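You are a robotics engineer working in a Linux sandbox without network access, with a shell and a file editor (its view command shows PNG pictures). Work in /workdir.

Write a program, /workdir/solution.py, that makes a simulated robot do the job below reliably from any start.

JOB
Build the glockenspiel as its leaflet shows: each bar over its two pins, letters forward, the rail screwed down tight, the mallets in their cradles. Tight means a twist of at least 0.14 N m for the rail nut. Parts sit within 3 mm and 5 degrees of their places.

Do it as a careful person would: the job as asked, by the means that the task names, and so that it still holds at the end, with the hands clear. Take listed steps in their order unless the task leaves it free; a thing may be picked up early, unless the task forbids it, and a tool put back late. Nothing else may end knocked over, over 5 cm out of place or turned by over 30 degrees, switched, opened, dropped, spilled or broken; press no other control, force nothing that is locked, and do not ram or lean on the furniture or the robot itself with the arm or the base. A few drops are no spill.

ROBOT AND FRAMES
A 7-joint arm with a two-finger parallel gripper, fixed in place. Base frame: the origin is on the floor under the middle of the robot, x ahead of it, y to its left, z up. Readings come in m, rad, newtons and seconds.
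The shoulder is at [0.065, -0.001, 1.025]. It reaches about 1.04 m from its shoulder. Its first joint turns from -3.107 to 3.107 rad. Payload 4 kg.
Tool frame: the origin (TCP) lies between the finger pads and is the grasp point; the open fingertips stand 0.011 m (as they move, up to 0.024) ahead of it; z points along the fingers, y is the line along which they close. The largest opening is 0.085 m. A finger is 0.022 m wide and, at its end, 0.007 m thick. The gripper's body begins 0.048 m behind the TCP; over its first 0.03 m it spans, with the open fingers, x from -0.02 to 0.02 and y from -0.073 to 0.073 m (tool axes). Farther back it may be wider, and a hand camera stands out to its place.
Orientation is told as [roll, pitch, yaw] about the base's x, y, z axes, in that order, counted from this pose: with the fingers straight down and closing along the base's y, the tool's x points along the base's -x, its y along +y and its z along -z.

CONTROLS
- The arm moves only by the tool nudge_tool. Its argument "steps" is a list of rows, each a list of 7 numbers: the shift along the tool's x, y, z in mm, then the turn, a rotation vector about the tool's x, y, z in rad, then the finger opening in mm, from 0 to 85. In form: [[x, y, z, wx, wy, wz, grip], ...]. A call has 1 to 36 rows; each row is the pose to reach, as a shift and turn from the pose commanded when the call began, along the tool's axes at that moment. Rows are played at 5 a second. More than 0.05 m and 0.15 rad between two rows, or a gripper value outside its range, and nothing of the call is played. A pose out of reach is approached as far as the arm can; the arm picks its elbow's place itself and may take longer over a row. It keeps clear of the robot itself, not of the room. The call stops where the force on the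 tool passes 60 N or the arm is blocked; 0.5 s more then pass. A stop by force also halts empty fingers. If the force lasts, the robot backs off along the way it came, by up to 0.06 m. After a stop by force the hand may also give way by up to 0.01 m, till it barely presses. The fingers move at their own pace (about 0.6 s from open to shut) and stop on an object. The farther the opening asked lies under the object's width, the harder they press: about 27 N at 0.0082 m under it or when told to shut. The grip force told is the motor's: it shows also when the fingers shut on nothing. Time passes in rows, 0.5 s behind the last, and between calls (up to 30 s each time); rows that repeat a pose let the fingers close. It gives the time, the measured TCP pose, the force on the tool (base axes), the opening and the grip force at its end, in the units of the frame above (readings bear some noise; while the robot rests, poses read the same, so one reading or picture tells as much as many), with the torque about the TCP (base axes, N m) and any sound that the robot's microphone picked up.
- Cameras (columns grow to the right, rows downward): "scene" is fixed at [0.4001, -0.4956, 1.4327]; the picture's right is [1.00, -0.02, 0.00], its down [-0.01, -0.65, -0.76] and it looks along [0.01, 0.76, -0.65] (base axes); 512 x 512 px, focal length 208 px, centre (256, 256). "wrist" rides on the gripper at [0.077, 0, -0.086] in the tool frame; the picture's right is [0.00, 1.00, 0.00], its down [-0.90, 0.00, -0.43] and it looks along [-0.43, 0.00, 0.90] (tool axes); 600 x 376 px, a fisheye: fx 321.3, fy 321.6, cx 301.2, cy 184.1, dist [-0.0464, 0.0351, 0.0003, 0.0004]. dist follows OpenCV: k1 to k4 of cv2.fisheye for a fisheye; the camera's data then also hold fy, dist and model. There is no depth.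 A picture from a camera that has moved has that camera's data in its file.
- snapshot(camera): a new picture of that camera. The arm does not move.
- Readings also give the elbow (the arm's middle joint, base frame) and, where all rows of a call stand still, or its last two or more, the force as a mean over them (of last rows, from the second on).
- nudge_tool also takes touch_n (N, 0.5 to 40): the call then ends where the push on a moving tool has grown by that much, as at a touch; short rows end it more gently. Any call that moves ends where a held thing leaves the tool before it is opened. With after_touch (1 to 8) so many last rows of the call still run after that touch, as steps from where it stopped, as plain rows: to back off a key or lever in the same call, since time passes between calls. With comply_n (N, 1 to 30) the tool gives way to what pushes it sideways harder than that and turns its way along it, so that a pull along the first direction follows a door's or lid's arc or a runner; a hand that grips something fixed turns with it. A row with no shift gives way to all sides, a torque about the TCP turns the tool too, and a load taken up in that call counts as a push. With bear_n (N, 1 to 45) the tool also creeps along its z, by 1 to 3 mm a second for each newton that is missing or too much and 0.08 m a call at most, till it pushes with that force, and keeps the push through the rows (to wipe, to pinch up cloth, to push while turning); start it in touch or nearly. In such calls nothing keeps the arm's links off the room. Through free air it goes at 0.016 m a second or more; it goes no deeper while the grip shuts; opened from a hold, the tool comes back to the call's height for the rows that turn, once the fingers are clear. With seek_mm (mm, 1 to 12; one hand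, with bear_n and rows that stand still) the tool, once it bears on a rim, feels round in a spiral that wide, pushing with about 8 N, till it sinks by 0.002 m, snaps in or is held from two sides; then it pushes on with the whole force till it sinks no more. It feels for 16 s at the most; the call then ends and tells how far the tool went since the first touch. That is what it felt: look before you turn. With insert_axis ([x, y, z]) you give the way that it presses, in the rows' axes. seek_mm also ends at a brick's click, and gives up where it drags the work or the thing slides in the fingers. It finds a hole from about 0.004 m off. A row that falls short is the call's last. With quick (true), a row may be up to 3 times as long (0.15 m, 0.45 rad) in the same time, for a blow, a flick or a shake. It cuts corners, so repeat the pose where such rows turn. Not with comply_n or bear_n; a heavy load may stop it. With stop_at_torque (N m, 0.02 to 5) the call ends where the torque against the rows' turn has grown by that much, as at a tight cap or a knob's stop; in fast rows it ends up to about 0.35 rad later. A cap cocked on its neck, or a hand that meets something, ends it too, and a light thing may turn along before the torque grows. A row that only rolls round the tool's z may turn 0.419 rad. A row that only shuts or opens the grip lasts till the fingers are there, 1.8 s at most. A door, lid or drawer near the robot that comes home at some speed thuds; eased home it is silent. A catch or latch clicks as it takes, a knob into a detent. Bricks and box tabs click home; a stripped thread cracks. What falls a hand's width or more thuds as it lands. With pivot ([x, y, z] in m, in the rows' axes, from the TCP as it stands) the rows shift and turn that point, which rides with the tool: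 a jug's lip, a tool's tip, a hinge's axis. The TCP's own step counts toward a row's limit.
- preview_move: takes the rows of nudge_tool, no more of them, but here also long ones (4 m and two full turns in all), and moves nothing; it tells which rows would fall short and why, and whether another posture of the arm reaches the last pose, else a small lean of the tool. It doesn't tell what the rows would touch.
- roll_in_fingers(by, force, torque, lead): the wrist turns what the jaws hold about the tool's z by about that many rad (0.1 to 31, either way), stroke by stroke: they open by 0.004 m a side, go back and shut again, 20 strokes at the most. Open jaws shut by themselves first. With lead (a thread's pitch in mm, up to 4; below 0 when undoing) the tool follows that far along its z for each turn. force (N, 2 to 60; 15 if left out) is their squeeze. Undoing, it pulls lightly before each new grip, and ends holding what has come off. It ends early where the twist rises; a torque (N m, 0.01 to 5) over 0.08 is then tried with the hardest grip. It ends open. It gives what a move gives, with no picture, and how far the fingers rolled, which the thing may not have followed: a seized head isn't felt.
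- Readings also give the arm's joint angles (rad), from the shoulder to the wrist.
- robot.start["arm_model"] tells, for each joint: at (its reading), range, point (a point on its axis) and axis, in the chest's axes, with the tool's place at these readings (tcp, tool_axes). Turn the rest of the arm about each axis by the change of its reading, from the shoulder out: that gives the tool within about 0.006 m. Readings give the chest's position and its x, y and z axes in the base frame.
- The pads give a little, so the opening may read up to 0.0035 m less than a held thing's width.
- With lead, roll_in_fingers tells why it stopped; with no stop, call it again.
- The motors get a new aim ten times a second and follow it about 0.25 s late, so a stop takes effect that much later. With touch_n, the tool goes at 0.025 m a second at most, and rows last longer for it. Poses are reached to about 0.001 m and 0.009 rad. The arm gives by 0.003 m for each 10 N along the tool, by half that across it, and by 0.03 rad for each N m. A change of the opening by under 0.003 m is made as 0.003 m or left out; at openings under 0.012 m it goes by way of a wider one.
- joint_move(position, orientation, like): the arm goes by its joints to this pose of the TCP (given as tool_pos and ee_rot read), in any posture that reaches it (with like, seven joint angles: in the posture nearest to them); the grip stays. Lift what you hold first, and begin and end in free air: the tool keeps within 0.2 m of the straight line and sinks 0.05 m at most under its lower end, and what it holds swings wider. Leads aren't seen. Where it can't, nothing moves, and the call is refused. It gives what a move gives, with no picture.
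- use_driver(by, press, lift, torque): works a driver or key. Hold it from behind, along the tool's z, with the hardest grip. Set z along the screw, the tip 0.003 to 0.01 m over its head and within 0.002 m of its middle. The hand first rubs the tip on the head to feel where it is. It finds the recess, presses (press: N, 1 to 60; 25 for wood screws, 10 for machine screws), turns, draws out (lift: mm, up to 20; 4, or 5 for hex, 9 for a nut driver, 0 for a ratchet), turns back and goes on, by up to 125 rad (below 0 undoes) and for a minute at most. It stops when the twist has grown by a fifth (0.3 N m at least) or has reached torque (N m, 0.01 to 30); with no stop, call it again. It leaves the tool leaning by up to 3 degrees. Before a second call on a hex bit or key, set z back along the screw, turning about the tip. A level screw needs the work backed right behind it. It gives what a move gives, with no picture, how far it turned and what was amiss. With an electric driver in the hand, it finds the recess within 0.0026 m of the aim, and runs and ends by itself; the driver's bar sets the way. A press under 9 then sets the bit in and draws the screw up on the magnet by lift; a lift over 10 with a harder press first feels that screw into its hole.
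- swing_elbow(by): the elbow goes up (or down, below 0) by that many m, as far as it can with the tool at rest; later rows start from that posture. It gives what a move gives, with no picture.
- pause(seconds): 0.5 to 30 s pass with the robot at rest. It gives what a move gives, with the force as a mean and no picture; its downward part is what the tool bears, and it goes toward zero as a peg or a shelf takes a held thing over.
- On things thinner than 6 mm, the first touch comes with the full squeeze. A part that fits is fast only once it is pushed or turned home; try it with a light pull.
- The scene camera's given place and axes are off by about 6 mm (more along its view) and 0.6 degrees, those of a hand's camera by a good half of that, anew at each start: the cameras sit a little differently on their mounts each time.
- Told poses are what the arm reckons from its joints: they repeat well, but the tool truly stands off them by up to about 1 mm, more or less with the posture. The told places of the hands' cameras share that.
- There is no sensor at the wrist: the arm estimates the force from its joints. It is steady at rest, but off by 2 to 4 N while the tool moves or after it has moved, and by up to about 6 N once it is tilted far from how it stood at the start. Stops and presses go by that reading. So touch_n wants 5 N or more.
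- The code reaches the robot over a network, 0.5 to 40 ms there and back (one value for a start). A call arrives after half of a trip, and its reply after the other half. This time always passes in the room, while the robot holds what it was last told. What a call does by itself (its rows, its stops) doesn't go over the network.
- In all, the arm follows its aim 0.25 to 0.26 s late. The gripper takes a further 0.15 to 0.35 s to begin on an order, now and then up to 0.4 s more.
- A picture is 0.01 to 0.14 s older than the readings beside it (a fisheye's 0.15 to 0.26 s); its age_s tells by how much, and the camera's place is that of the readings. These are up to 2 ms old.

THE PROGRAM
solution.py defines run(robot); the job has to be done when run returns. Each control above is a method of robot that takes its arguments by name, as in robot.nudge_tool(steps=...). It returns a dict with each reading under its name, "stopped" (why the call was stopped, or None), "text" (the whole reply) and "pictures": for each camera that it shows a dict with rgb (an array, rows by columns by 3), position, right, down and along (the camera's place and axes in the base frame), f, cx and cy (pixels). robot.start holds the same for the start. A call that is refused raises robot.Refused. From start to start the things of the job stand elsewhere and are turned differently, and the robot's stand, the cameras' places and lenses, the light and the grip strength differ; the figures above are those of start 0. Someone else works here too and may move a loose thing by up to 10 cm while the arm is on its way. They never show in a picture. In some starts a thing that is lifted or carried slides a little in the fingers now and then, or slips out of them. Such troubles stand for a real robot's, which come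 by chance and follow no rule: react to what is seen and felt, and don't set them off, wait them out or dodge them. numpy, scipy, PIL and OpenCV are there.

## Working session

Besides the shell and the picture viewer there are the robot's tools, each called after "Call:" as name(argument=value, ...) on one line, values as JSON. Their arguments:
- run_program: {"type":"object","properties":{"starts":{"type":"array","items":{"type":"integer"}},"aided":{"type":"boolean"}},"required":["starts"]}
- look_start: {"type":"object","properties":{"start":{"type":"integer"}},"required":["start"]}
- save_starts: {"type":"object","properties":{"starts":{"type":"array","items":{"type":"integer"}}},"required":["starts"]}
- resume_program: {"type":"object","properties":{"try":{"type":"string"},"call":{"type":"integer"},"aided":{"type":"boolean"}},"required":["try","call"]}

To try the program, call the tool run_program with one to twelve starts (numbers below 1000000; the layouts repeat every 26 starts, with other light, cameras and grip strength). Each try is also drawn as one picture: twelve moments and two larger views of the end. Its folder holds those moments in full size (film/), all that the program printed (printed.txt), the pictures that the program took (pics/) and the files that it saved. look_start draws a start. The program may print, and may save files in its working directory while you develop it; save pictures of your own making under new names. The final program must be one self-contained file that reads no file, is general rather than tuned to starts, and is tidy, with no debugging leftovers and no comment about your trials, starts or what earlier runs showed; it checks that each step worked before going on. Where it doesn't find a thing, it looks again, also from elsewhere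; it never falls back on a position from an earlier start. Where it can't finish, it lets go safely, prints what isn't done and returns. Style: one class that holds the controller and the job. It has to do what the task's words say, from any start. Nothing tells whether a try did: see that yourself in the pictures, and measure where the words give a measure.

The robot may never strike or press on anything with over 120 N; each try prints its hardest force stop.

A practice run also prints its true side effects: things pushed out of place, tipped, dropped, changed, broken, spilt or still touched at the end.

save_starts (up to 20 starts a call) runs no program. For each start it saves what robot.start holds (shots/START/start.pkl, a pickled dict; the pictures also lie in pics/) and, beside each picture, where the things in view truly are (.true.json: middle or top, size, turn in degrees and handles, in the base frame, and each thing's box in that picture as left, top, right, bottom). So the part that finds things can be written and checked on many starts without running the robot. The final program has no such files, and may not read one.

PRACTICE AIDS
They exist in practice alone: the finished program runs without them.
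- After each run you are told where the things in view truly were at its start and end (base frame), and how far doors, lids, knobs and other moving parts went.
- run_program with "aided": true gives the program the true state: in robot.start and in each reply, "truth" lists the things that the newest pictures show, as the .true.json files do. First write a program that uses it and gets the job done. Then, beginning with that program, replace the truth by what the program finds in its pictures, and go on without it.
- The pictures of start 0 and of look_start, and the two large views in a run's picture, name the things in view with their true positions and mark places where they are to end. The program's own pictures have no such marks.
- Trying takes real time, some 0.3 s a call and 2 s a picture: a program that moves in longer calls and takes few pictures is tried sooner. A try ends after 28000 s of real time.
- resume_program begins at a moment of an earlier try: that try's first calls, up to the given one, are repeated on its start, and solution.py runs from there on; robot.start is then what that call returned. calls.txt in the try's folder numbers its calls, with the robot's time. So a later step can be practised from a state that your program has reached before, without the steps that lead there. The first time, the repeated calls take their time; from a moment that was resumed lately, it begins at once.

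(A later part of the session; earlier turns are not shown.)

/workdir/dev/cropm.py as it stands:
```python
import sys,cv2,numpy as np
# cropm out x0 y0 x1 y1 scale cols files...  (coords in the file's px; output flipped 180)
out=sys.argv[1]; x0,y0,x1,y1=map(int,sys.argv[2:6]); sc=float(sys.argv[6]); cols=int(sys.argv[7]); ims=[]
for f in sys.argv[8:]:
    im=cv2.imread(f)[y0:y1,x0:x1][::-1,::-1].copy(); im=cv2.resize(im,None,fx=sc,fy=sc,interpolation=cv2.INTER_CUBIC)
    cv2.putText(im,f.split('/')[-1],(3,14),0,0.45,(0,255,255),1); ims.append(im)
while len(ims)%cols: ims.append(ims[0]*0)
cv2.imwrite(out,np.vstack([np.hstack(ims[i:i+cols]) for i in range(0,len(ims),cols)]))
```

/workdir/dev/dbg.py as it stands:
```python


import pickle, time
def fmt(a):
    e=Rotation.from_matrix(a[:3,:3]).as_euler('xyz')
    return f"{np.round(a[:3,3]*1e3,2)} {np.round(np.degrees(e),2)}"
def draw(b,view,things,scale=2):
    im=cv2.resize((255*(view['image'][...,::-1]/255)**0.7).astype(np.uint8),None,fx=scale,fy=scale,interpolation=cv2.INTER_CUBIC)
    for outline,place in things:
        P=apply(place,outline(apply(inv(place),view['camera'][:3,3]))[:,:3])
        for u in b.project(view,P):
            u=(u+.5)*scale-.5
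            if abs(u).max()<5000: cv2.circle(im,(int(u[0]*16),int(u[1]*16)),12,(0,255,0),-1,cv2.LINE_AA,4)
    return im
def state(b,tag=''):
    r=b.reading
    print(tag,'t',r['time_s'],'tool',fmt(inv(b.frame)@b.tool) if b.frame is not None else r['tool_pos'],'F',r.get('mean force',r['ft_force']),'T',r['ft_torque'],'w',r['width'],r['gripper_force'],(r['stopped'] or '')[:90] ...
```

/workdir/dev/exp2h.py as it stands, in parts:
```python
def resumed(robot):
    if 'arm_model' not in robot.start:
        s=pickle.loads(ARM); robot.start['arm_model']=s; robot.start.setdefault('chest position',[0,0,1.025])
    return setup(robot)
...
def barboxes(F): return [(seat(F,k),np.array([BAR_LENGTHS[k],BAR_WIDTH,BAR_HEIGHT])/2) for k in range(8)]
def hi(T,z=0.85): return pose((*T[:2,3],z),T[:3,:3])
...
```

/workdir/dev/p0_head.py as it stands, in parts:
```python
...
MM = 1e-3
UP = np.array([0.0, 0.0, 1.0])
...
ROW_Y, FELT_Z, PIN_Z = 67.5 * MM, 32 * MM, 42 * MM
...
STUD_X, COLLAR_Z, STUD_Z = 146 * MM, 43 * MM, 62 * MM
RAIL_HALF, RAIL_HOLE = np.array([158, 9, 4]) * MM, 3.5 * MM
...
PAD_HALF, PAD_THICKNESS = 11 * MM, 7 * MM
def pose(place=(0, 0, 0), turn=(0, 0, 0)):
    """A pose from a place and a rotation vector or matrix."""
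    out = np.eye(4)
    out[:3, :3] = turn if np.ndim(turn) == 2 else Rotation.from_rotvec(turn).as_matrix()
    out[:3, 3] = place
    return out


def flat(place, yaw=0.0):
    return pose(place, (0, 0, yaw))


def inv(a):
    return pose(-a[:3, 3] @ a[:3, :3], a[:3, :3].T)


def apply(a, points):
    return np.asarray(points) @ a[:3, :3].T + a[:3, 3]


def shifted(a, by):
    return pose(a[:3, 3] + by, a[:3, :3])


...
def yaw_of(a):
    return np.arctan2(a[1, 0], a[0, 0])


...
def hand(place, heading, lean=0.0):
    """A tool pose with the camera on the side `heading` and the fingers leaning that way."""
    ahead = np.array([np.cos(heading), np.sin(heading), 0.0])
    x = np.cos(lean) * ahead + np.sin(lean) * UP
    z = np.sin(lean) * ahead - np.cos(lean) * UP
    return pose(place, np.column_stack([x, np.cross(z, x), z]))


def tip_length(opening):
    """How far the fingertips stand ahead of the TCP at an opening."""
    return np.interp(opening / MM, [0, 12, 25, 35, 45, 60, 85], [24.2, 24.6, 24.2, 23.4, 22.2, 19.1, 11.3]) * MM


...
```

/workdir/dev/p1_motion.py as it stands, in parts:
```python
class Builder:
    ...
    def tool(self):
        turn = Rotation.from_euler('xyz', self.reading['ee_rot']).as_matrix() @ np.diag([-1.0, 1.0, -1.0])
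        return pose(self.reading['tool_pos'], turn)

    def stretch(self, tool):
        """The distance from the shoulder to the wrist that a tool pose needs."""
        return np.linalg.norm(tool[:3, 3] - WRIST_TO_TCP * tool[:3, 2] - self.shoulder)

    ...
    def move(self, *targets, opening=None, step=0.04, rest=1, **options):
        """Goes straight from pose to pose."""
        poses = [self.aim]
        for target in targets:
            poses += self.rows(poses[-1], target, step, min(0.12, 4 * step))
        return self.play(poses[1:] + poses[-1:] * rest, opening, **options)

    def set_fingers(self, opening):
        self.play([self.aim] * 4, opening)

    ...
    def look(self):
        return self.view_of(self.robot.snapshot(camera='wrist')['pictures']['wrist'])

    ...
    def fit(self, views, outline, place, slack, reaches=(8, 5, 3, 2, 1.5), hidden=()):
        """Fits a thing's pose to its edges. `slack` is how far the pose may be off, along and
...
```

Call:
resume_program(try="009_start0", call=119)

```text
start 0: the program ran to its end; ended at 238 s after 40 calls; force stops 0; side effects: none; picture: runs/010_start0/film.png
truly, at the start (base frame, m): glockenspiel frame middle [0.569, 0.305, 0.756], turned -45.0 degrees; tone bar middle [0.301, 0.427, 0.742], turned -46.0 degrees; tone bar middle [0.763, -0.037, 0.742], turned -41.0 degrees; tone bar middle [0.645, 0.065, 0.742], turned -41.0 degrees; tone bar middle [0.229, 0.502, 0.742], turned -46.0 degrees; tone bar middle [0.684, 0.031, 0.742], turned -41.0 degrees; tone bar middle [0.337, 0.389, 0.742], turned -46.0 degrees; tone bar middle [0.724, -0.003, 0.742], turned -41.0 degrees; tone bar middle [0.265, 0.465, 0.742], turned -46.0 degrees; keeper rail middle [0.43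, 0.184, 0.729], turned -48.0 degrees; mallet middle [0.416, 0.568, 0.744], turned -46.0 degrees; mallet middle [0.825, 0.148, 0.744], turned -41.0 degrees; rail nut middle [0.323, 0.537, 0.736], turned -44.0 degrees; c six piano key middle [0.086, 0.676, 0.794], turned to -0.0 degrees (shut 0.0, open 3.0); b five piano key middle [0.064, 0.684, 0.794], turned to -0.0 degrees (shut 0.0, open 3.0); a five piano key middle [0.047, 0.702, 0.794], turned to -0.0 degrees (shut 0.0, open 3.0)
truly, at the end (base frame, m): glockenspiel frame middle [0.569, 0.305, 0.756], turned -45.0 degrees; tone bar middle [0.511, 0.401, 0.759], turned -45.0 degrees; tone bar middle [0.535, 0.38, 0.759], turned -45.0 degrees; tone bar middle [0.558, 0.36, 0.759], turned -45.0 degrees; tone bar middle [0.58, 0.339, 0.759], turned -45.0 degrees; tone bar middle [0.604, 0.318, 0.759], turned -46.0 degrees; tone bar middle [0.626, 0.297, 0.759], turned -45.0 degrees; tone bar middle [0.651, 0.276, 0.759], turned -46.0 degrees; tone bar middle [0.672, 0.255, 0.759], turned -45.0 degrees; keeper rail middle [0.617, 0.352, 0.772], turned -45.0 degrees; mallet middle [0.416, 0.568, 0.744], turned -46.0 degrees; mallet middle [0.825, 0.148, 0.744], turned -41.0 degrees; rail nut middle [0.324, 0.536, 0.736], turned -54.0 degrees; parts rest middle [0.327, 0.487, 0.738], turned -46.0 degrees; c six piano key middle [0.086, 0.676, 0.794], turned to -0.0 degrees (shut 0.0, open 3.0); b five piano key middle [0.064, 0.684, 0.794], turned to -0.0 degrees (shut 0.0, open 3.0)
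truly, parts that move: c six piano key turns from 0 (shut) to 3 (open) degrees: -0 at the start, -0 to -0 on the way, -0 at the end; b five piano key turns from 0 (shut) to 3 (open) degrees: -0 at the start, -0 to -0 on the way, -0 at the end; a five piano key turns from 0 (shut) to 3 (open) degrees: -0 at the start, -0 to -0 on the way, -0 at the end
-2.0], [1.276, 0.909, 0.33, 1.222, -0.295, 1.059, -0.147])
0 0.3 [0.1, -0.2, 0.1] ([3.0, 3.0, -2.0], [1.276, 0.909, 0.33, 1.222, -0.295, 1.059, -0.147])
0 0 [0.1, -0.2, 0.1] ([3.0, 3.0, -2.0], [1.276, 0.909, 0.33, 1.222, -0.295, 1.059, -0.147])
1 0.3 [0.1, -0.2, 0.1] ([3.0, 3.0, -2.0], [1.276, 0.909, 0.33, 1.222, -0.295, 1.059, -0.147])
1 0.6 [0.1, -0.2, 0.1] ([3.0, 3.0, -2.0], [1.276, 0.909, 0.33, 1.222, -0.295, 1.059, -0.147])
1 0.9 [0.2, 1.3, 0.1] ([3.0, 3.0, -2.0], [1.274, 0.909, 0.33, 1.225, -0.295, 1.058, -0.145])
1 1.2 [0.2, 1.3, 0.1] ([3.0, 3.0, -2.0], [1.274, 0.909, 0.33, 1.225, -0.295, 1.058, -0.145])
1 1.5 [0.2, 1.3, 0.1] ([3.0, 3.0, -2.0], [1.274, 0.909, 0.33, 1.225, -0.295, 1.058, -0.145])
1 1.8 [0.2, 1.3, 0.1] ([3.0, 3.0, -2.0], [1.274, 0.909, 0.33, 1.225, -0.295, 1.058, -0.145])
1 1.5 [0.2, 1.3, 0.1] ([3.0, 3.0, -2.0], [1.274, 0.909, 0.33, 1.225, -0.295, 1.058, -0.145])
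1 1.2 [0.2, 1.3, 0.1] ([3.0, 3.0, -2.0], [1.274, 0.909, 0.33, 1.225, -0.295, 1.058, -0.145])
1 0.9 [0.2, 1.3, 0.1] ([3.0, 3.0, -2.0], [1.274, 0.909, 0.33, 1.225, -0.295, 1.058, -0.145])
1 0.6 [0.2, 1.3, 0.1] ([3.0, 3.0, -2.0], [1.274, 0.909, 0.33, 1.225, -0.295, 1.058, -0.145])
1 0.3 [0.1, -0.2, 0.1] ([3.0, 3.0, -2.0], [1.276, 0.911, 0.33, 1.222, -0.295, 1.059, -0.147])
1 0 [0.1, -0.1, -0.0] ([3.0, 3.0, -2.0], [1.276, 0.909, 0.33, 1.222, -0.295, 1.059, -0.147])
2 0.3 [0.1, -0.1, -0.0] ([3.0, 3.0, -2.0], [1.276, 0.909, 0.33, 1.222, -0.295, 1.059, -0.147])
2 0.6 [0.1, -0.1, -0.0] ([3.0, 3.0, -2.0], [1.276, 0.909, 0.33, 1.222, -0.295, 1.059, -0.147])
2 0.9 [-0.0, -0.1, 1.4] ([3.0, 3.0, -2.0], [1.276, 0.911, 0.328, 1.223, -0.295, 1.058, -0.147])
2 1.2 [0.1, -0.2, 1.2] ([3.0, 3.0, -2.0], [1.276, 0.911, 0.328, 1.223, -0.295, 1.058, -0.147])
2 1.5 [0.1, -0.1, 1.2] ([3.0, 3.0, -2.0], [1.276, 0.911, 0.328, 1.223, -0.295, 1.058, -0.147])
2 1.8 [0.1, -0.2, 1.3] ([3.0, 3.0, -2.0], [1.276, 0.911, 0.328, 1.223, -0.295, 1.058, -0.147])
2 1.5 [0.1, -0.1, 1.3] ([3.0, 3.0, -2.0], [1.276, 0.911, 0.328, 1.223, -0.295, 1.058, -0.147])
2 1.2 [0.1, -0.2, 1.3] ([3.0, 3.0, -2.0], [1.276, 0.911, 0.328, 1.223, -0.295, 1.058, -0.147])
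2 0.9 [0.1, -0.1, 1.3] ([3.0, 3.0, -2.0], [1.276, 0.911, 0.328, 1.223, -0.295, 1.058, -0.147])
2 0.6 [0.2, -0.1, 0.2] ([3.0, 3.0, -2.0], [1.276, 0.909, 0.33, 1.223, -0.295, 1.059, -0.147])
2 0.3 [0.3, -0.1, 0.2] ([3.0, 3.0, -2.0], [1.276, 0.909, 0.33, 1.222, -0.295, 1.059, -0.147])
2 0 [0.3, -0.1, 0.3] ([3.0, 3.0, -2.0], [1.276, 0.909, 0.33, 1.222, -0.295, 1.059, -0.147])
```

```bash
cd /workdir; head -22 runs/010_start0/printed.txt
```

```text
start t 200.9 tool [-337.9  -12.9   31. ] [180.     0.    89.84] F [1.56, 0.23, 1.97] T [-0.17, 0.18, 0.04] w 0.0203 23.4  []
init ([0.3, -0.1, -0.4], [3.0, 3.0, -2.0], [1.276, 0.909, 0.33, 1.225, -0.295, 1.058, -0.145])
rest ([0.3, -0.1, -0.5], [3.0, 3.0, -2.0], [1.276, 0.909, 0.33, 1.225, -0.295, 1.058, -0.145])
rest ([0.3, -0.1, -0.5], [3.0, 3.0, -2.0], [1.276, 0.909, 0.33, 1.225, -0.295, 1.058, -0.145])
rest ([0.3, -0.1, -0.5], [3.0, 3.0, -2.0], [1.276, 0.909, 0.33, 1.225, -0.295, 1.058, -0.145])
0 0.3 [0.1, -0.1, 0.5] ([3.0, 3.0, -2.0], [1.276, 0.911, 0.33, 1.222, -0.295, 1.059, -0.147])
0 0.6 [0.4, -0.3, -0.1] ([3.0, 3.0, -2.0], [1.276, 0.909, 0.33, 1.222, -0.295, 1.059, -0.147])
0 0.9 [0.8, 0.5, -0.0] ([3.0, 3.0, -2.0], [1.274, 0.911, 0.33, 1.22, -0.295, 1.061, -0.145])
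0 1.2 [1.7, -0.2, 0.2] ([3.0, 3.0, -2.0], [1.274, 0.913, 0.33, 1.216, -0.295, 1.063, -0.147])
0 1.5 [1.7, -0.2, 0.1] ([3.0, 3.0, -2.0], [1.274, 0.913, 0.33, 1.216, -0.295, 1.063, -0.147])
0 1.8 [1.7, -0.2, 0.1] ([3.0, 3.0, -2.0], [1.274, 0.913, 0.33, 1.216, -0.295, 1.063, -0.147])
0 1.5 [1.7, -0.2, 0.1] ([3.0, 3.0, -2.0], [1.274, 0.913, 0.33, 1.216, -0.295, 1.063, -0.147])
0 1.2 [1.7, -0.2, 0.1] ([3.0, 3.0, -2.0], [1.274, 0.913, 0.33, 1.216, -0.295, 1.063, -0.147])
0 0.9 [1.7, -0.2, 0.1] ([3.0, 3.0, -2.0], [1.274, 0.913, 0.33, 1.216, -0.295, 1.063, -0.147])
0 0.6 [0.1, -0.2, -0.0] ([3.0, 3.0, -2.0], [1.276, 0.909, 0.33, 1.222, -0.295, 1.059, -0.147])
0 0.3 [0.1, -0.2, 0.1] ([3.0, 3.0, -2.0], [1.276, 0.909, 0.33, 1.222, -0.295, 1.059, -0.147])
0 0 [0.1, -0.2, 0.1] ([3.0, 3.0, -2.0], [1.276, 0.909, 0.33, 1.222, -0.295, 1.059, -0.147])
1 0.3 [0.1, -0.2, 0.1] ([3.0, 3.0, -2.0], [1.276, 0.909, 0.33, 1.222, -0.295, 1.059, -0.147])
1 0.6 [0.1, -0.2, 0.1] ([3.0, 3.0, -2.0], [1.276, 0.909, 0.33, 1.222, -0.295, 1.059, -0.147])
1 0.9 [0.2, 1.3, 0.1] ([3.0, 3.0, -2.0], [1.274, 0.909, 0.33, 1.225, -0.295, 1.058, -0.145])
1 1.2 [0.2, 1.3, 0.1] ([3.0, 3.0, -2.0], [1.274, 0.909, 0.33, 1.225, -0.295, 1.058, -0.145])
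1 1.5 [0.2, 1.3, 0.1] ([3.0, 3.0, -2.0], [1.274, 0.909, 0.33, 1.225, -0.295, 1.058, -0.145])
```

```bash
cd /workdir/dev && cat > exp5.py <<'EOF'
def run(robot):
    b=resumed(robot); F=b.frame
    N=flat(np.array([322.89,536.28,735.41])*MM); G=b.tool
    held=inv(b.tool)@N
    goal=F@flat((-STUD_X,ROW_Y,STUD_Z+0.006),-yaw_of(F))
    T=shifted(goal,UP*0.02)@inv(held)
    b.move(hi(b.aim),hi(T),T,step=0.025,rest=2,opening=0.011); state(b,'hover'); v=b.look()
    pickle.dump(v,open('hover.pkl','wb'))
    N2,q=b.fit([v],nut_outline,v['tool']@held,np.array([3*MM,3*MM,0.05*MM,0.002,0.002,1e-3]))
    print('in hand moved',fmt(inv(v['tool']@held)@N2),q)
    held=inv(b.tool)@N2
    for dx,dy in [(0,0),(0.7,0),(1.4,0),(2.1,0),(0,0.7),(0,1.4),(0,2.1),(-0.7,0),(-1.4,0),(0,-0.7),(0,-1.4),(0,0)]:
        T=pose((shifted(goal,F[:3,:3]@[dx*MM,dy*MM,0.005])@inv(held))[:3,3],G[:3,:3])
        b.move(T,step=0.005,rest=2)
        b.move(shifted(b.aim,-UP*0.012),step=0.0006,touch_n=4); state(b,'touch'); print((dx,dy),'err',np.round((inv(F)@b.tool@held)[:3,3]*1e3-[-146,67.5,68],2))
    cv2.imwrite('nut2.png',draw(b,b.look(),[]))
    for k in range(4):
        r=robot.roll_in_fingers(by=6.28,force=15,torque=0.2,lead=1.0); b.reading=r; b.aim=b.tool; state(b,'roll'); print(r['text'].split('\n')[-3:])
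        v=b.look(); 
        cv2.imwrite(f'nut{3+k}.png',draw(b,v,[]))
EOF
cat p0_head.py p1_motion.py dbg.py arm.py exp0.py exp2h.py exp5.py > ../solution.py
```

```text
(no output)
```

Call:
resume_program(try="009_start0", call=119)

```text
start 0: the program ran to its end; ended at 381 s after 35 calls; force stops 0; side effects: none; picture: runs/011_start0/film.png
truly, at the start (base frame, m): glockenspiel frame middle [0.569, 0.305, 0.756], turned -45.0 degrees; tone bar middle [0.301, 0.427, 0.742], turned -46.0 degrees; tone bar middle [0.763, -0.037, 0.742], turned -41.0 degrees; tone bar middle [0.645, 0.065, 0.742], turned -41.0 degrees; tone bar middle [0.229, 0.502, 0.742], turned -46.0 degrees; tone bar middle [0.684, 0.031, 0.742], turned -41.0 degrees; tone bar middle [0.337, 0.389, 0.742], turned -46.0 degrees; tone bar middle [0.724, -0.003, 0.742], turned -41.0 degrees; tone bar middle [0.265, 0.465, 0.742], turned -46.0 degrees; keeper rail middle [0.43, 0.184, 0.729], turned -48.0 degrees; mallet middle [0.416, 0.568, 0.744], turned -46.0 degrees; mallet middle [0.825, 0.148, 0.744], turned -41.0 degrees; rail nut middle [0.323, 0.537, 0.736], turned -44.0 degrees; c six piano key middle [0.086, 0.676, 0.794], turned to -0.0 degrees (shut 0.0, open 3.0); b five piano key middle [0.064, 0.684, 0.794], turned to -0.0 degrees (shut 0.0, open 3.0); a five piano key middle [0.047, 0.702, 0.794], turned to -0.0 degrees (shut 0.0, open 3.0)
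truly, at the end (base frame, m): glockenspiel frame middle [0.568, 0.304, 0.756], turned -45.0 degrees; tone bar middle [0.509, 0.4, 0.759], turned -45.0 degrees; tone bar middle [0.534, 0.379, 0.759], turned -45.0 degrees; tone bar middle [0.557, 0.359, 0.759], turned -45.0 degrees; tone bar middle [0.58, 0.338, 0.759], turned -45.0 degrees; tone bar middle [0.603, 0.317, 0.759], turned -46.0 degrees; tone bar middle [0.626, 0.296, 0.759], turned -45.0 degrees; tone bar middle [0.65, 0.276, 0.759], turned -45.0 degrees; tone bar middle [0.672, 0.255, 0.759], turned -45.0 degrees; keeper rail middle [0.616, 0.352, 0.772], turned -45.0 degrees; mallet middle [0.416, 0.568, 0.744], turned -46.0 degrees; mallet middle [0.825, 0.148, 0.744], turned -41.0 degrees; rail nut middle [0.513, 0.455, 0.784], turned -44.0 degrees; parts rest middle [0.327, 0.487, 0.738], turned -46.0 degrees; glockenspiel leaflet middle [0.751, 0.436, 0.858], turned -45.0 degrees
truly, parts that move: c six piano key turns from 0 (shut) to 3 (open) degrees: -0 at the start, -0 to -0 on the way, -0 at the end; b five piano key turns from 0 (shut) to 3 (open) degrees: -0 at the start, -0 to -0 on the way, -0 at the end; a five piano key turns from 0 (shut) to 3 (open) degrees: -0 at the start, -0 to -0 on the way, -0 at the end; a sharp five piano key turns from 0 (shut) to 3 (open) degrees: -0 at the start, -0 to -0 on the way, -0 at the end
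9   70.31   87.5 ] [1.800e+02 1.100e-01 8.984e+01] F [1.4, 1.0, 3.3] T [-0.34, 0.22, 0.02] w 0.0203 22.8 stopped in row 14: the force on the tool changed by as much as was asked; the commanded po []
(0, 2.1) err [-0.36  1.94 -0.32]
touch t 243.6 tool [-146.57   68.05   86.3 ] [1.800e+02 1.100e-01 8.984e+01] F [1.2, 0.4, 2.1] T [-0.32, 0.13, -0.05] w 0.0203 22.8 stopped in row 16: the force on the tool changed by as much as was asked; the commanded po []
(-0.7, 0) err [-0.34 -0.32 -1.52]
touch t 248.3 tool [-147.35   68.96   87.2 ] [1.800e+02 1.100e-01 8.984e+01] F [1.8, 0.8, 2.9] T [-0.32, 0.14, -0.08] w 0.0203 22.4 stopped in row 14: the force on the tool changed by as much as was asked; the commanded po []
(-1.4, 0) err [-1.13  0.59 -0.62]
touch t 254.8 tool [-146.49   66.85   82.5 ] [1.800e+02 1.100e-01 8.984e+01] F [1.6, -0.2, 2.8] T [-0.14, 0.22, -0.02] w 0.0203 22.5 stopped in row 22: the force on the tool changed by as much as was asked; the commanded po []
(0, -0.7) err [-0.26 -1.52 -5.32]
touch t 260.0 tool [-146.34   66.43   86.3 ] [1.800e+02 1.100e-01 8.984e+01] F [1.9, 1.7, 2.4] T [-0.39, 0.32, -0.06] w 0.0203 23.1 stopped in row 16: the force on the tool changed by as much as was asked; the commanded po []
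(0, -1.4) err [-0.12 -1.94 -1.52]
touch t 264.9 tool [-146.15   69.04   87.7 ] [1.800e+02 1.100e-01 8.984e+01] F [2.4, 0.5, 3.2] T [-0.33, 0.37, -0.05] w 0.0203 23.1 stopped in row 15: the force on the tool changed by as much as was asked; the commanded po []
(0, 0) err [ 0.07  0.67 -0.12]
roll t 286.8 tool [-146.82   64.51   87.1 ] [-179.83    0.    -89.85] F [1.86, 0.54, 0.79] T [-0.21, 0.16, -0.09] w 0.0317 0.0  []
['chest axes: [[1.0, 0.0, 0.0], [0.0, 1.0, 0.0], [0.0, 0.0, 1.0]]', 'fingers rolled: 6.283', 'strokes: 3']
roll t 317.9 tool [-147.33   66.14   85.1 ] [-1.7971e+02 -1.1000e-01 -8.9730e+01] F [1.75, 0.23, 0.64] T [-0.18, 0.28, -0.1] w 0.0317 0.1  []
['chest axes: [[1.0, 0.0, 0.0], [0.0, 1.0, 0.0], [0.0, 0.0, 1.0]]', 'fingers rolled: 6.283', 'strokes: 3']
roll t 349.9 tool [-146.97   65.79   84.7 ] [-1.7977e+02 -1.1000e-01 -8.9560e+01] F [0.7, 1.07, 2.21] T [-0.28, 0.14, -0.1] w 0.0317 0.1  []
['chest axes: [[1.0, 0.0, 0.0], [0.0, 1.0, 0.0], [0.0, 0.0, 1.0]]', 'fingers rolled: 6.283', 'strokes: 3']
roll t 380.9 tool [-146.91   66.28   84.6 ] [179.77   0.   -89.22] F [1.95, 0.55, 1.78] T [-0.17, 0.19, -0.11] w 0.0317 0.0  []
['chest axes: [[1.0, 0.0, 0.0], [0.0, 1.0, 0.0], [0.0, 0.0, 1.0]]', 'fingers rolled: 6.283', 'strokes: 3']
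```

```bash
cd /workdir; head -12 runs/011_start0/printed.txt | cut -c1-160; R=runs/011_start0; python3 dev/cropm.py v/a.png 450 250 750 600 0.9 5 $R/nut2.png $R/nut3.png $R/nut4.png $R/nut5.png $R/nut6.png
```

```text
hover t 204.7 tool [-146.28   67.35  107.9 ] [180.     0.    89.84] F [2.69, 0.48, 1.22] T [-0.18, 0.26, -0.05] w 0.0203 22.9  []
in hand moved [-0.46 -0.55 -0.  ] [ 0. -0. -0.] 0.6842105263157895
touch t 209.8 tool [-146.43   68.34   86.7 ] [1.800e+02 1.100e-01 8.984e+01] F [2.1, 1.1, 3.5] T [-0.29, 0.27, -0.01] w 0.0203 23.1 stopped in row 14: the force
(0, 0) err [-0.2  -0.04 -1.12]
touch t 215.0 tool [-145.87   68.62   86.8 ] [1.800e+02 1.100e-01 8.984e+01] F [0.9, 0.4, 1.8] T [-0.28, 0.19, -0.01] w 0.0203 22.8 stopped in row 17: the force
(0.7, 0) err [ 0.36  0.25 -1.02]
touch t 219.9 tool [-144.24   68.14   87.5 ] [1.800e+02 1.100e-01 8.984e+01] F [2.0, 0.7, 2.5] T [-0.1, 0.26, -0.04] w 0.0203 23.0 stopped in row 16: the force 
(1.4, 0) err [ 1.99 -0.23 -0.32]
touch t 224.9 tool [-144.45   68.21   87.5 ] [1.800e+02 1.100e-01 8.984e+01] F [1.7, 1.4, 2.5] T [-0.26, 0.27, -0.04] w 0.0203 22.8 stopped in row 15: the force
(2.1, 0) err [ 1.78 -0.16 -0.32]
touch t 229.5 tool [-146.3    69.61   87.7 ] [1.800e+02 1.100e-01 8.984e+01] F [1.4, 1.1, 2.9] T [-0.3, 0.12, -0.1] w 0.0203 23.1 stopped in row 14: the force o
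(0, 0.7) err [-0.07  1.24 -0.12]
```

View /workdir/v/a.png

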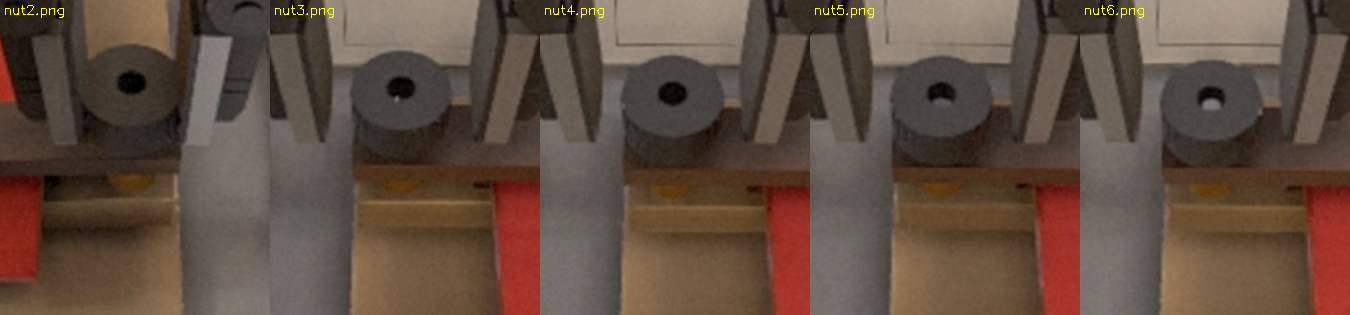

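```bash
cd /workdir/dev && tail -4 ../runs/011_start0/calls.txt; cat > exp6.py <<'EOF'
def run(robot):
    b=resumed(robot); F=b.frame
    b.move(shifted(b.aim,-UP*0.009),step=0.003,opening=0.032)
    def tr():
        r=robot.snapshot(camera='wrist')
        for t in r.get('truth',[]):
            if 'nut' in t['name'] or 'frame' in t['name'] or 'rail' in t['name']: print('   ',t)
    tr()
    for by,tq in [(6.28,0.2),(6.28,0.2),(6.28,0.2),(3,0.2),(3,0.3),(3,0.45),(3,0.7),(3,1.5)]:
        r=robot.roll_in_fingers(by=by,force=15,torque=tq,lead=1.0); b.reading=r; b.aim=b.tool; print(tq,r['time_s'],fmt(inv(F)@b.tool),r['ft_torque'],r['text'].split('\n')[12:],r['stopped'])
        tr()
EOF
cat p0_head.py p1_motion.py dbg.py arm.py exp0.py exp2h.py exp6.py > ../solution.py
```

```text
151 349.9 s roll_in_fingers
152 349.9 s snapshot
153 380.9 s roll_in_fingers
154 381.0 s snapshot
```

Call:
resume_program(try="011_start0", call=153, aided=true)

```text
start 0: the program ran to its end; ended at 577 s after 18 calls; force stops 0; side effects: none; picture: runs/012_start0/film.png
truly, at the start (base frame, m): glockenspiel frame middle [0.569, 0.305, 0.756], turned -45.0 degrees; tone bar middle [0.301, 0.427, 0.742], turned -46.0 degrees; tone bar middle [0.763, -0.037, 0.742], turned -41.0 degrees; tone bar middle [0.645, 0.065, 0.742], turned -41.0 degrees; tone bar middle [0.229, 0.502, 0.742], turned -46.0 degrees; tone bar middle [0.684, 0.031, 0.742], turned -41.0 degrees; tone bar middle [0.337, 0.389, 0.742], turned -46.0 degrees; tone bar middle [0.724, -0.003, 0.742], turned -41.0 degrees; tone bar middle [0.265, 0.465, 0.742], turned -46.0 degrees; keeper rail middle [0.43, 0.184, 0.729], turned -48.0 degrees; mallet middle [0.416, 0.568, 0.744],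 turned -46.0 degrees; mallet middle [0.825, 0.148, 0.744], turned -41.0 degrees; rail nut middle [0.323, 0.537, 0.736], turned -44.0 degrees; c six piano key middle [0.086, 0.676, 0.794], turned to -0.0 degrees (shut 0.0, open 3.0); b five piano key middle [0.064, 0.684, 0.794], turned to -0.0 degrees (shut 0.0, open 3.0); a five piano key middle [0.047, 0.702, 0.794], turned to -0.0 degrees (shut 0.0, open 3.0)
truly, at the end (base frame, m): glockenspiel frame middle [0.568, 0.304, 0.756], turned -45.0 degrees; tone bar middle [0.51, 0.4, 0.759], turned -45.0 degrees; tone bar middle [0.534, 0.379, 0.759], turned -45.0 degrees; tone bar middle [0.557, 0.359, 0.759], turned -45.0 degrees; tone bar middle [0.58, 0.338, 0.759], turned -45.0 degrees; tone bar middle [0.603, 0.317, 0.759], turned -46.0 degrees; tone bar middle [0.625, 0.296, 0.759], turned -45.0 degrees; tone bar middle [0.65, 0.276, 0.759], turned -45.0 degrees; tone bar middle [0.672, 0.255, 0.759], turned -45.0 degrees; keeper rail middle [0.615, 0.352, 0.772], turned -45.0 degrees; mallet middle [0.416, 0.568, 0.744], turned -46.0 degrees; mallet middle [0.825, 0.148, 0.744], turned -41.0 degrees; rail nut middle [0.513, 0.455, 0.782], turned 107.0 degrees; parts rest middle [0.327, 0.487, 0.738], turned -46.0 degrees; glockenspiel leaflet middle [0.751, 0.436, 0.858], turned -45.0 degrees
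truly, parts that move: c six piano key turns from 0 (shut) to 3 (open) degrees: -0 at the start, -0 to -0 on the way, -0 at the end; b five piano key turns from 0 (shut) to 3 (open) degrees: -0 at the start, -0 to -0 on the way, -0 at the end; a five piano key turns from 0 (shut) to 3 (open) degrees: -0 at the start, -0 to -0 on the way, -0 at the end; a sharp five piano key turns from 0 (shut) to 3 (open) degrees: -0 at the start, -0 to -0 on the way, -0 at the end
centre': [0.513, 0.455, 0.782], 'size': [0.02, 0.02, 0.012], 'yaw': 122.0, 'tilt': 0, 'foot_top_z': [0.776, 0.788]}
0.3 509.5 [-146.41   65.65   76.2 ] [180.     0.46 -22.64] [-0.37, -0.05, -0.15] ['fingers rolled: 0.017', 'strokes: 2', 'stopped: the twist at the wrist rose to the torque asked for'] the twist at the wrist rose to the torque asked for
    {'name': 'glockenspiel frame', 'centre': [0.568, 0.304, 0.756], 'size': [0.32, 0.215, 0.062], 'yaw': -45.0, 'tilt': 0, 'foot_top_z': [0.725, 0.787]}
    {'name': 'keeper rail', 'centre': [0.615, 0.352, 0.772], 'size': [0.316, 0.018, 0.008], 'yaw': -45.0, 'tilt': 0, 'foot_top_z': [0.768, 0.776]}
    {'name': 'rail nut', 'centre': [0.513, 0.455, 0.782], 'size': [0.02, 0.02, 0.012], 'yaw': 111.0, 'tilt': 0, 'foot_top_z': [0.776, 0.788]}
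0.45 536.0 [-146.27   65.79   76.2 ] [-179.89    0.8   -13.93] [-0.35, 0.2, -0.04] ['fingers rolled: 2.985', 'strokes: 2'] None
    {'name': 'glockenspiel frame', 'centre': [0.568, 0.304, 0.756], 'size': [0.32, 0.215, 0.062], 'yaw': -45.0, 'tilt': 0, 'foot_top_z': [0.725, 0.787]}
    {'name': 'keeper rail', 'centre': [0.615, 0.352, 0.772], 'size': [0.316, 0.018, 0.008], 'yaw': -45.0, 'tilt': 0, 'foot_top_z': [0.768, 0.776]}
    {'name': 'rail nut', 'centre': [0.513, 0.456, 0.782], 'size': [0.02, 0.02, 0.012], 'yaw': 109.0, 'tilt': 0, 'foot_top_z': [0.776, 0.788]}
0.7 553.6 [-146.62   65.72   76.7 ] [179.77   0.63 -65.44] [0.02, 0.22, -0.05] ['fingers rolled: 3.002', 'strokes: 2'] None
    {'name': 'glockenspiel frame', 'centre': [0.568, 0.304, 0.756], 'size': [0.32, 0.215, 0.062], 'yaw': -45.0, 'tilt': 0, 'foot_top_z': [0.725, 0.787]}
    {'name': 'keeper rail', 'centre': [0.615, 0.352, 0.772], 'size': [0.316, 0.018, 0.008], 'yaw': -45.0, 'tilt': 0, 'foot_top_z': [0.768, 0.776]}
    {'name': 'rail nut', 'centre': [0.513, 0.455, 0.782], 'size': [0.02, 0.02, 0.012], 'yaw': 108.0, 'tilt': 0, 'foot_top_z': [0.776, 0.788]}
1.5 577.1 [-146.62   65.43   76.9 ] [-179.83    0.63  -57.13] [-0.26, 0.14, -0.1] ['fingers rolled: 3.002', 'strokes: 3'] None
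    {'name': 'glockenspiel frame', 'centre': [0.568, 0.304, 0.756], 'size': [0.32, 0.215, 0.062], 'yaw': -45.0, 'tilt': 0, 'foot_top_z': [0.725, 0.787]}
    {'name': 'keeper rail', 'centre': [0.615, 0.352, 0.772], 'size': [0.316, 0.018, 0.008], 'yaw': -45.0, 'tilt': 0, 'foot_top_z': [0.768, 0.776]}
    {'name': 'rail nut', 'centre': [0.513, 0.455, 0.782], 'size': [0.02, 0.02, 0.012], 'yaw': 107.0, 'tilt': 0, 'foot_top_z': [0.776, 0.788]}
```

```bash
cd /workdir; grep -v "frame\|keeper" runs/012_start0/printed.txt | cut -c1-260 | head -14
```

```text
    {'name': 'rail nut', 'centre': [0.513, 0.455, 0.784], 'size': [0.02, 0.02, 0.012], 'yaw': -44.0, 'tilt': 0, 'foot_top_z': [0.778, 0.79]}
0.2 435.1 [-146.63   66.85   75.3 ] [180.     0.    90.59] [-0.17, 0.23, -0.15] ['fingers rolled: 6.283', 'strokes: 7'] None
    {'name': 'rail nut', 'centre': [0.513, 0.455, 0.783], 'size': [0.02, 0.02, 0.012], 'yaw': -88.0, 'tilt': 0, 'foot_top_z': [0.777, 0.789]}
0.2 459.0 [-146.76   65.86   74.6 ] [-1.7989e+02  1.7000e-01 -8.8880e+01] [-0.02, 0.35, -0.12] ['fingers rolled: 6.283', 'strokes: 3'] None
    {'name': 'rail nut', 'centre': [0.513, 0.455, 0.782], 'size': [0.02, 0.02, 0.012], 'yaw': -88.0, 'tilt': 0, 'foot_top_z': [0.776, 0.788]}
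0.2 486.7 [-145.92   66.01   76.1 ] [-179.83    0.23   -9.12] [-0.31, 0.21, -0.07] ['fingers rolled: 2.321', 'strokes: 3', 'stopped: the twist at the wrist rose to the torque asked for'] the twist at the wrist rose to the torque asked for
    {'name': 'rail nut', 'centre': [0.513, 0.455, 0.782], 'size': [0.02, 0.02, 0.012], 'yaw': 125.0, 'tilt': 0, 'foot_top_z': [0.776, 0.788]}
0.2 497.9 [-145.99   65.93   76.3 ] [-179.89    0.4   -12.96] [-0.14, 0.17, -0.12] ['fingers rolled: 0.035', 'strokes: 2', 'stopped: the twist at the wrist rose to the torque asked for'] the twist at the wrist rose to the torque asked for
    {'name': 'rail nut', 'centre': [0.513, 0.455, 0.782], 'size': [0.02, 0.02, 0.012], 'yaw': 122.0, 'tilt': 0, 'foot_top_z': [0.776, 0.788]}
0.3 509.5 [-146.41   65.65   76.2 ] [180.     0.46 -22.64] [-0.37, -0.05, -0.15] ['fingers rolled: 0.017', 'strokes: 2', 'stopped: the twist at the wrist rose to the torque asked for'] the twist at the wrist rose to the torque asked for
    {'name': 'rail nut', 'centre': [0.513, 0.455, 0.782], 'size': [0.02, 0.02, 0.012], 'yaw': 111.0, 'tilt': 0, 'foot_top_z': [0.776, 0.788]}
0.45 536.0 [-146.27   65.79   76.2 ] [-179.89    0.8   -13.93] [-0.35, 0.2, -0.04] ['fingers rolled: 2.985', 'strokes: 2'] None
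    {'name': 'rail nut', 'centre': [0.513, 0.456, 0.782], 'size': [0.02, 0.02, 0.012], 'yaw': 109.0, 'tilt': 0, 'foot_top_z': [0.776, 0.788]}
0.7 553.6 [-146.62   65.72   76.7 ] [179.77   0.63 -65.44] [0.02, 0.22, -0.05] ['fingers rolled: 3.002', 'strokes: 2'] None
```

```bash
cd /workdir; ls runs/012_start0/film runs/012_start0; python3 -c "
import cv2
im=cv2.imread('runs/012_start0/film.png'); print(im.shape)
h,w=im.shape[:2]
cv2.imwrite('v/a.png',im[h*45//100:])
"
```

```text
runs/012_start0:
calls.txt
film
film.png
pics
printed.txt
solution.py

runs/012_start0/film:
00_199s.png
01_210s.png
02_234s.png
03_248s.png
04_265s.png
05_318s.png
06_350s.png
07_435s.png
08_459s.png
09_487s.png
10_577s.png
11_577s.png
(1000, 1280, 3)
```

View /workdir/v/a.png

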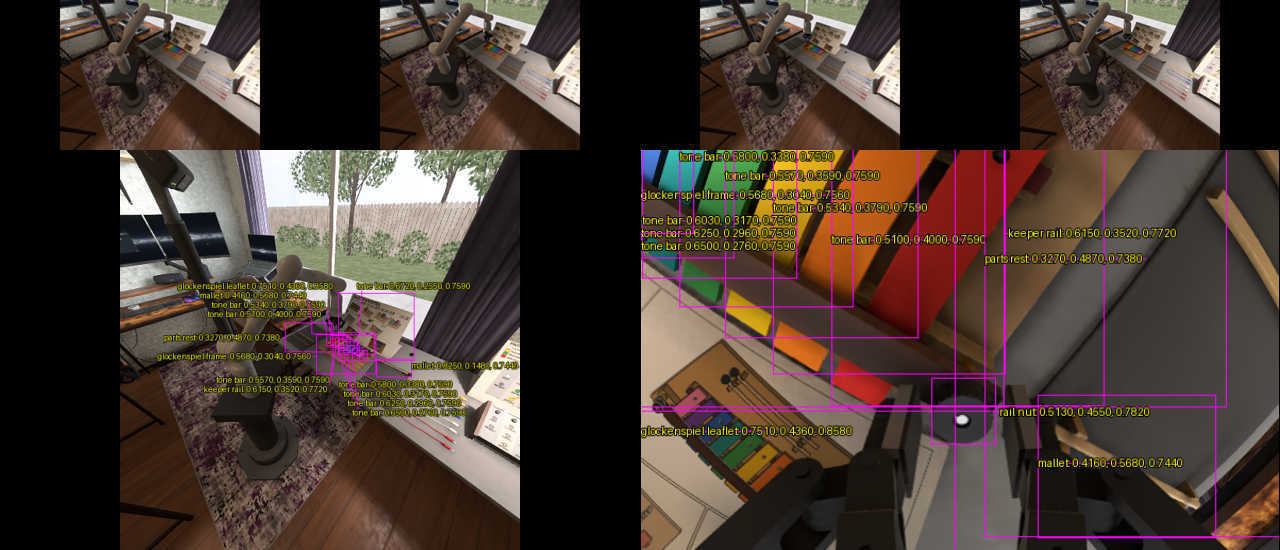

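```bash
cd /workdir; python3 -c "
import cv2,numpy as np
a=[]
for f,(x,y) in [('runs/012_start0/film/07_435s.png',(235,150)),('runs/012_start0/film/10_577s.png',(235,150)),('runs/008_start0/film/04_*',(235,150))]:
    import glob
    im=cv2.imread(glob.glob(f)[0]); print(im.shape)
    s=im.shape[0]/512
    c=im[int(y*s):int((y+110)*s),int((x-10)*s):int((x+90)*s)]
    a.append(cv2.resize((255*(c/255)**0.6).astype(np.uint8),(400,440),interpolation=cv2.INTER_CUBIC))
cv2.imwrite('v/a.png',np.hstack(a))
"
```

```text
(400, 640, 3)
(400, 640, 3)
(400, 640, 3)
```

View /workdir/v/a.png

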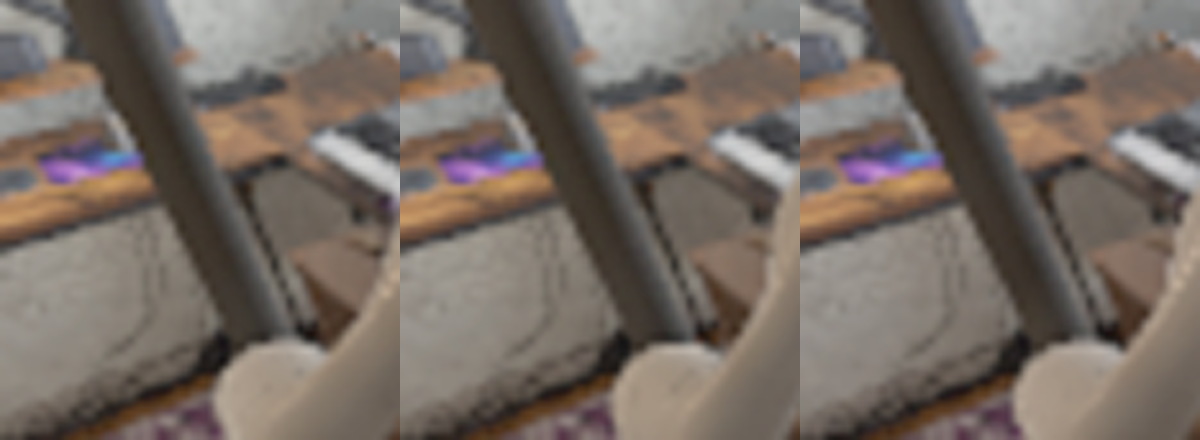

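```bash
cd /workdir/dev && tail -2 ../runs/012_start0/calls.txt; cat > exp7.py <<'EOF'
def nut_grip(N,heading,lean,low=1.5*MM):
    T=hand((0,0,0),heading,lean); u=min(8*MM,PAD_HALF*lean/0.3) if lean<0.6 else 10*MM
    c=np.array([-u,0,tip_length(0.02)])
    T[:3,3]=N[:3,3]-T[:3,:3]@c
    T[2,3]+=N[2,3]-0.006+low-min(apply(T,[[s*PAD_HALF,0,tip_length(0.02)] for s in (-1,1)])[:,2])
    return T
def run(robot):
    b=resumed(robot); F=b.frame; H=yaw_of(F)+np.pi/2
    b.move(shifted(b.aim,UP*0.1),opening=0.034)
    for k,h in enumerate([0,-np.pi/2]):
        b.move(hand((0.45,0.0,1.0),0),hand((0.42,-0.2,1.0),h),rest=2)
        cv2.imwrite(f'scene{k}.png',robot.snapshot(camera='scene')['pictures']['scene']['rgb'][...,::-1])
    N=flat((0.989,0.261,0.7245+0.006))
    G=nut_grip(N,H-0.3,0.9); print(b.stretch(G))
    b.move(hand((0.55,0,0.95),0),hand(apply(F,(0.3,0.05,0.15)),H-0.3,0.9),G@pose((0,0,-0.06)),rest=2); state(b,'pre'); v=b.look()
    N,q=b.fit([v],nut_outline,N,np.array([8*MM,8*MM,0.05*MM,1e-3,1e-3,1e-3]),reaches=(14,8,5,3,2,1.5)); print('nut',fmt(N),q); cv2.imwrite('nut0.png',draw(b,v,[(nut_outline,N)]))
    G=nut_grip(N,H-0.3,0.9)
    b.move(shifted(G,UP*0.02),G,step=0.006,touch_n=6,rest=2); state(b,'at'); b.set_fingers(0.011); state(b,'gripped')
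    held=inv(b.tool)@N; cv2.imwrite('nut1.png',draw(b,b.look(),[(nut_outline,N)]))
    goal=F@flat((STUD_X,ROW_Y,STUD_Z+0.006),-yaw_of(F))
    T=shifted(goal,UP*0.02-F[:3,1]*0.02)@inv(held)
    b.move(shifted(b.aim,UP*0.03),hand(apply(F,(0.3,0.05,0.12)),H-0.3,0.9),T,step=0.025,rest=2); state(b,'hover'); v=b.look()
    N2,q=b.fit([v],nut_outline,v['tool']@held,np.array([3*MM,3*MM,0.05*MM,0.002,0.002,1e-3]))
    print('in hand moved',fmt(inv(v['tool']@held)@N2),q)
    R=F@flat((0,ROW_Y,COLLAR_Z+0.004))
    F2,q2=b.fit([v],frame_outline,F,np.array([2*MM,2*MM,0.3*MM,0.002,0.002,0.02]),hidden=barboxes(F)+[(R,RAIL_HALF)])
    print('frame',fmt(inv(F)@F2),q2)
    cv2.imwrite('nut2.png',draw(b,v,[(nut_outline,N2),(frame_outline,F2),(rail_outline,R)]))
    held=inv(b.tool)@N2; goal=F2@inv(F)@goal
    T=pose((shifted(goal,UP*0.004)@inv(held))[:3,3],G[:3,:3])
    b.move(shifted(T,UP*0.01),T,step=0.005,rest=2)
    b.move(shifted(b.aim,-UP*0.012),step=0.0006,touch_n=4); state(b,'touch'); print('err',fmt(inv(goal)@b.tool@held))
    b.set_fingers(0.03); v=b.look()
    N3,q=b.fit([v],nut_outline,b.tool@held,np.array([1*MM,1*MM,3*MM,0.05,0.05,1e-3])); print('nut at',fmt(inv(F)@N3),q)
    cv2.imwrite('nut3.png',draw(b,v,[(nut_outline,N3)]))
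EOF
cat p0_head.py p1_motion.py dbg.py arm.py exp0.py exp2h.py exp7.py > ../solution.py
```

```text
170 577.1 s roll_in_fingers
171 577.1 s snapshot
```

Call:
resume_program(try="012_start0", call=170)

```text
start 0: the program ran to its end; ended at 612 s after 16 calls; force stops 0; side effects: none; picture: runs/013_start0/film.png
truly, at the start (base frame, m): glockenspiel frame middle [0.569, 0.305, 0.756], turned -45.0 degrees; tone bar middle [0.301, 0.427, 0.742], turned -46.0 degrees; tone bar middle [0.763, -0.037, 0.742], turned -41.0 degrees; tone bar middle [0.645, 0.065, 0.742], turned -41.0 degrees; tone bar middle [0.229, 0.502, 0.742], turned -46.0 degrees; tone bar middle [0.684, 0.031, 0.742], turned -41.0 degrees; tone bar middle [0.337, 0.389, 0.742], turned -46.0 degrees; tone bar middle [0.724, -0.003, 0.742], turned -41.0 degrees; tone bar middle [0.265, 0.465, 0.742], turned -46.0 degrees; keeper rail middle [0.43, 0.184, 0.729], turned -48.0 degrees; mallet middle [0.416, 0.568, 0.744], turned -46.0 degrees; mallet middle [0.825, 0.148, 0.744], turned -41.0 degrees; rail nut middle [0.323, 0.537, 0.736], turned -44.0 degrees; c six piano key middle [0.086, 0.676, 0.794], turned to -0.0 degrees (shut 0.0, open 3.0); b five piano key middle [0.064, 0.684, 0.794], turned to -0.0 degrees (shut 0.0, open 3.0); a five piano key middle [0.047, 0.702, 0.794], turned to -0.0 degrees (shut 0.0, open 3.0)
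truly, at the end (base frame, m): glockenspiel frame middle [0.568, 0.304, 0.756], turned -45.0 degrees; tone bar middle [0.509, 0.4, 0.759], turned -45.0 degrees; tone bar middle [0.534, 0.379, 0.759], turned -45.0 degrees; tone bar middle [0.557, 0.359, 0.759], turned -45.0 degrees; tone bar middle [0.58, 0.338, 0.759], turned -45.0 degrees; tone bar middle [0.603, 0.317, 0.759], turned -46.0 degrees; tone bar middle [0.625, 0.296, 0.759], turned -45.0 degrees; tone bar middle [0.65, 0.276, 0.759], turned -45.0 degrees; tone bar middle [0.672, 0.255, 0.759], turned -45.0 degrees; keeper rail middle [0.615, 0.352, 0.772], turned -45.0 degrees; mallet middle [0.416, 0.568, 0.744], turned -46.0 degrees; mallet middle [0.825, 0.148, 0.744], turned -41.0 degrees; rail nut middle [0.719, 0.248, 0.788], turned 115.0 degrees; parts rest middle [0.743, 0.06, 0.738], turned -41.0 degrees; glockenspiel leaflet middle [0.75, 0.455, 0.858], turned -43.0 degrees; patch lead middle [0.949, -0.057, 0.728]
truly, parts that move: c six piano key turns from 0 (shut) to 3 (open) degrees: -0 at the start, -0 to -0 on the way, -0 at the end; b five piano key turns from 0 (shut) to 3 (open) degrees: -0 at the start, -0 to -0 on the way, -0 at the end; a five piano key turns from 0 (shut) to 3 (open) degrees: -0 at the start, -0 to -0 on the way, -0 at the end
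0.7217491214342786
pre t 595.1 tool [306.96 211.85  62.8 ] [179.89 -51.57  73.17] F [1.61, 1.05, 5.35] T [-0.43, 0.57, -0.31] w 0.0348 0.0  []
nut [989.4  261.96 730.5 ] [-0.  0. -0.] 0.44
at t 598.9 tool [320.45 257.78  25.1 ] [179.71 -51.68  73.28] F [-0.07, 1.72, 3.66] T [-0.48, 0.36, -0.31] w 0.0348 0.0  []
gripped t 600.6 tool [320.45 257.78  25.2 ] [179.71 -51.68  73.28] F [-0.21, 1.71, 3.63] T [-0.51, 0.36, -0.33] w 0.0203 23.6  []
hover t 605.2 tool [140.93  35.43 107.3 ] [179.71 -51.68  73.28] F [1.77, 1.28, 3.77] T [-0.5, 0.49, -0.12] w 0.0203 23.9  []
in hand moved [ 0.71  0.99 -0.  ] [-0.    0.01 -0.  ] 0.42105263157894735
frame [-0.13 -0.78 -0.01] [-0.    0.    0.34] 0.9166666666666666
touch t 610.8 tool [140.35  54.37  84.9 ] [179.71 -51.62  73.23] F [1.9, 0.6, 4.2] T [-0.46, 0.45, -0.15] w 0.0203 23.5 stopped in row 13: the force on the tool changed by as much as was asked; the commanded po []
err [ 0.15  0.69 -2.13] [-0.11 -0.02 -0.44]
nut at [144.57  64.63  73.64] [-0.48 -0.97 45.43] 0.66
```

```bash
cd /workdir; R=runs/013_start0; python3 dev/cropm.py v/b.png 400 150 800 620 0.8 4 $R/nut0.png $R/nut1.png $R/nut2.png $R/nut3.png; python3 -c "
import cv2,numpy as np
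a=[cv2.resize((255*(cv2.imread('$R/scene%d.png'%k)[170:400,140:380]/255)**0.6).astype(np.uint8),(400,376),interpolation=cv2.INTER_CUBIC) for k in (0,1)]
b=cv2.imread('v/b.png'); a=np.hstack(a); a=cv2.copyMakeBorder(a,0,0,0,b.shape[1]-a.shape[1],0)
cv2.imwrite('v/a.png',np.vstack([a,b]))"
```

```text
(no output)
```

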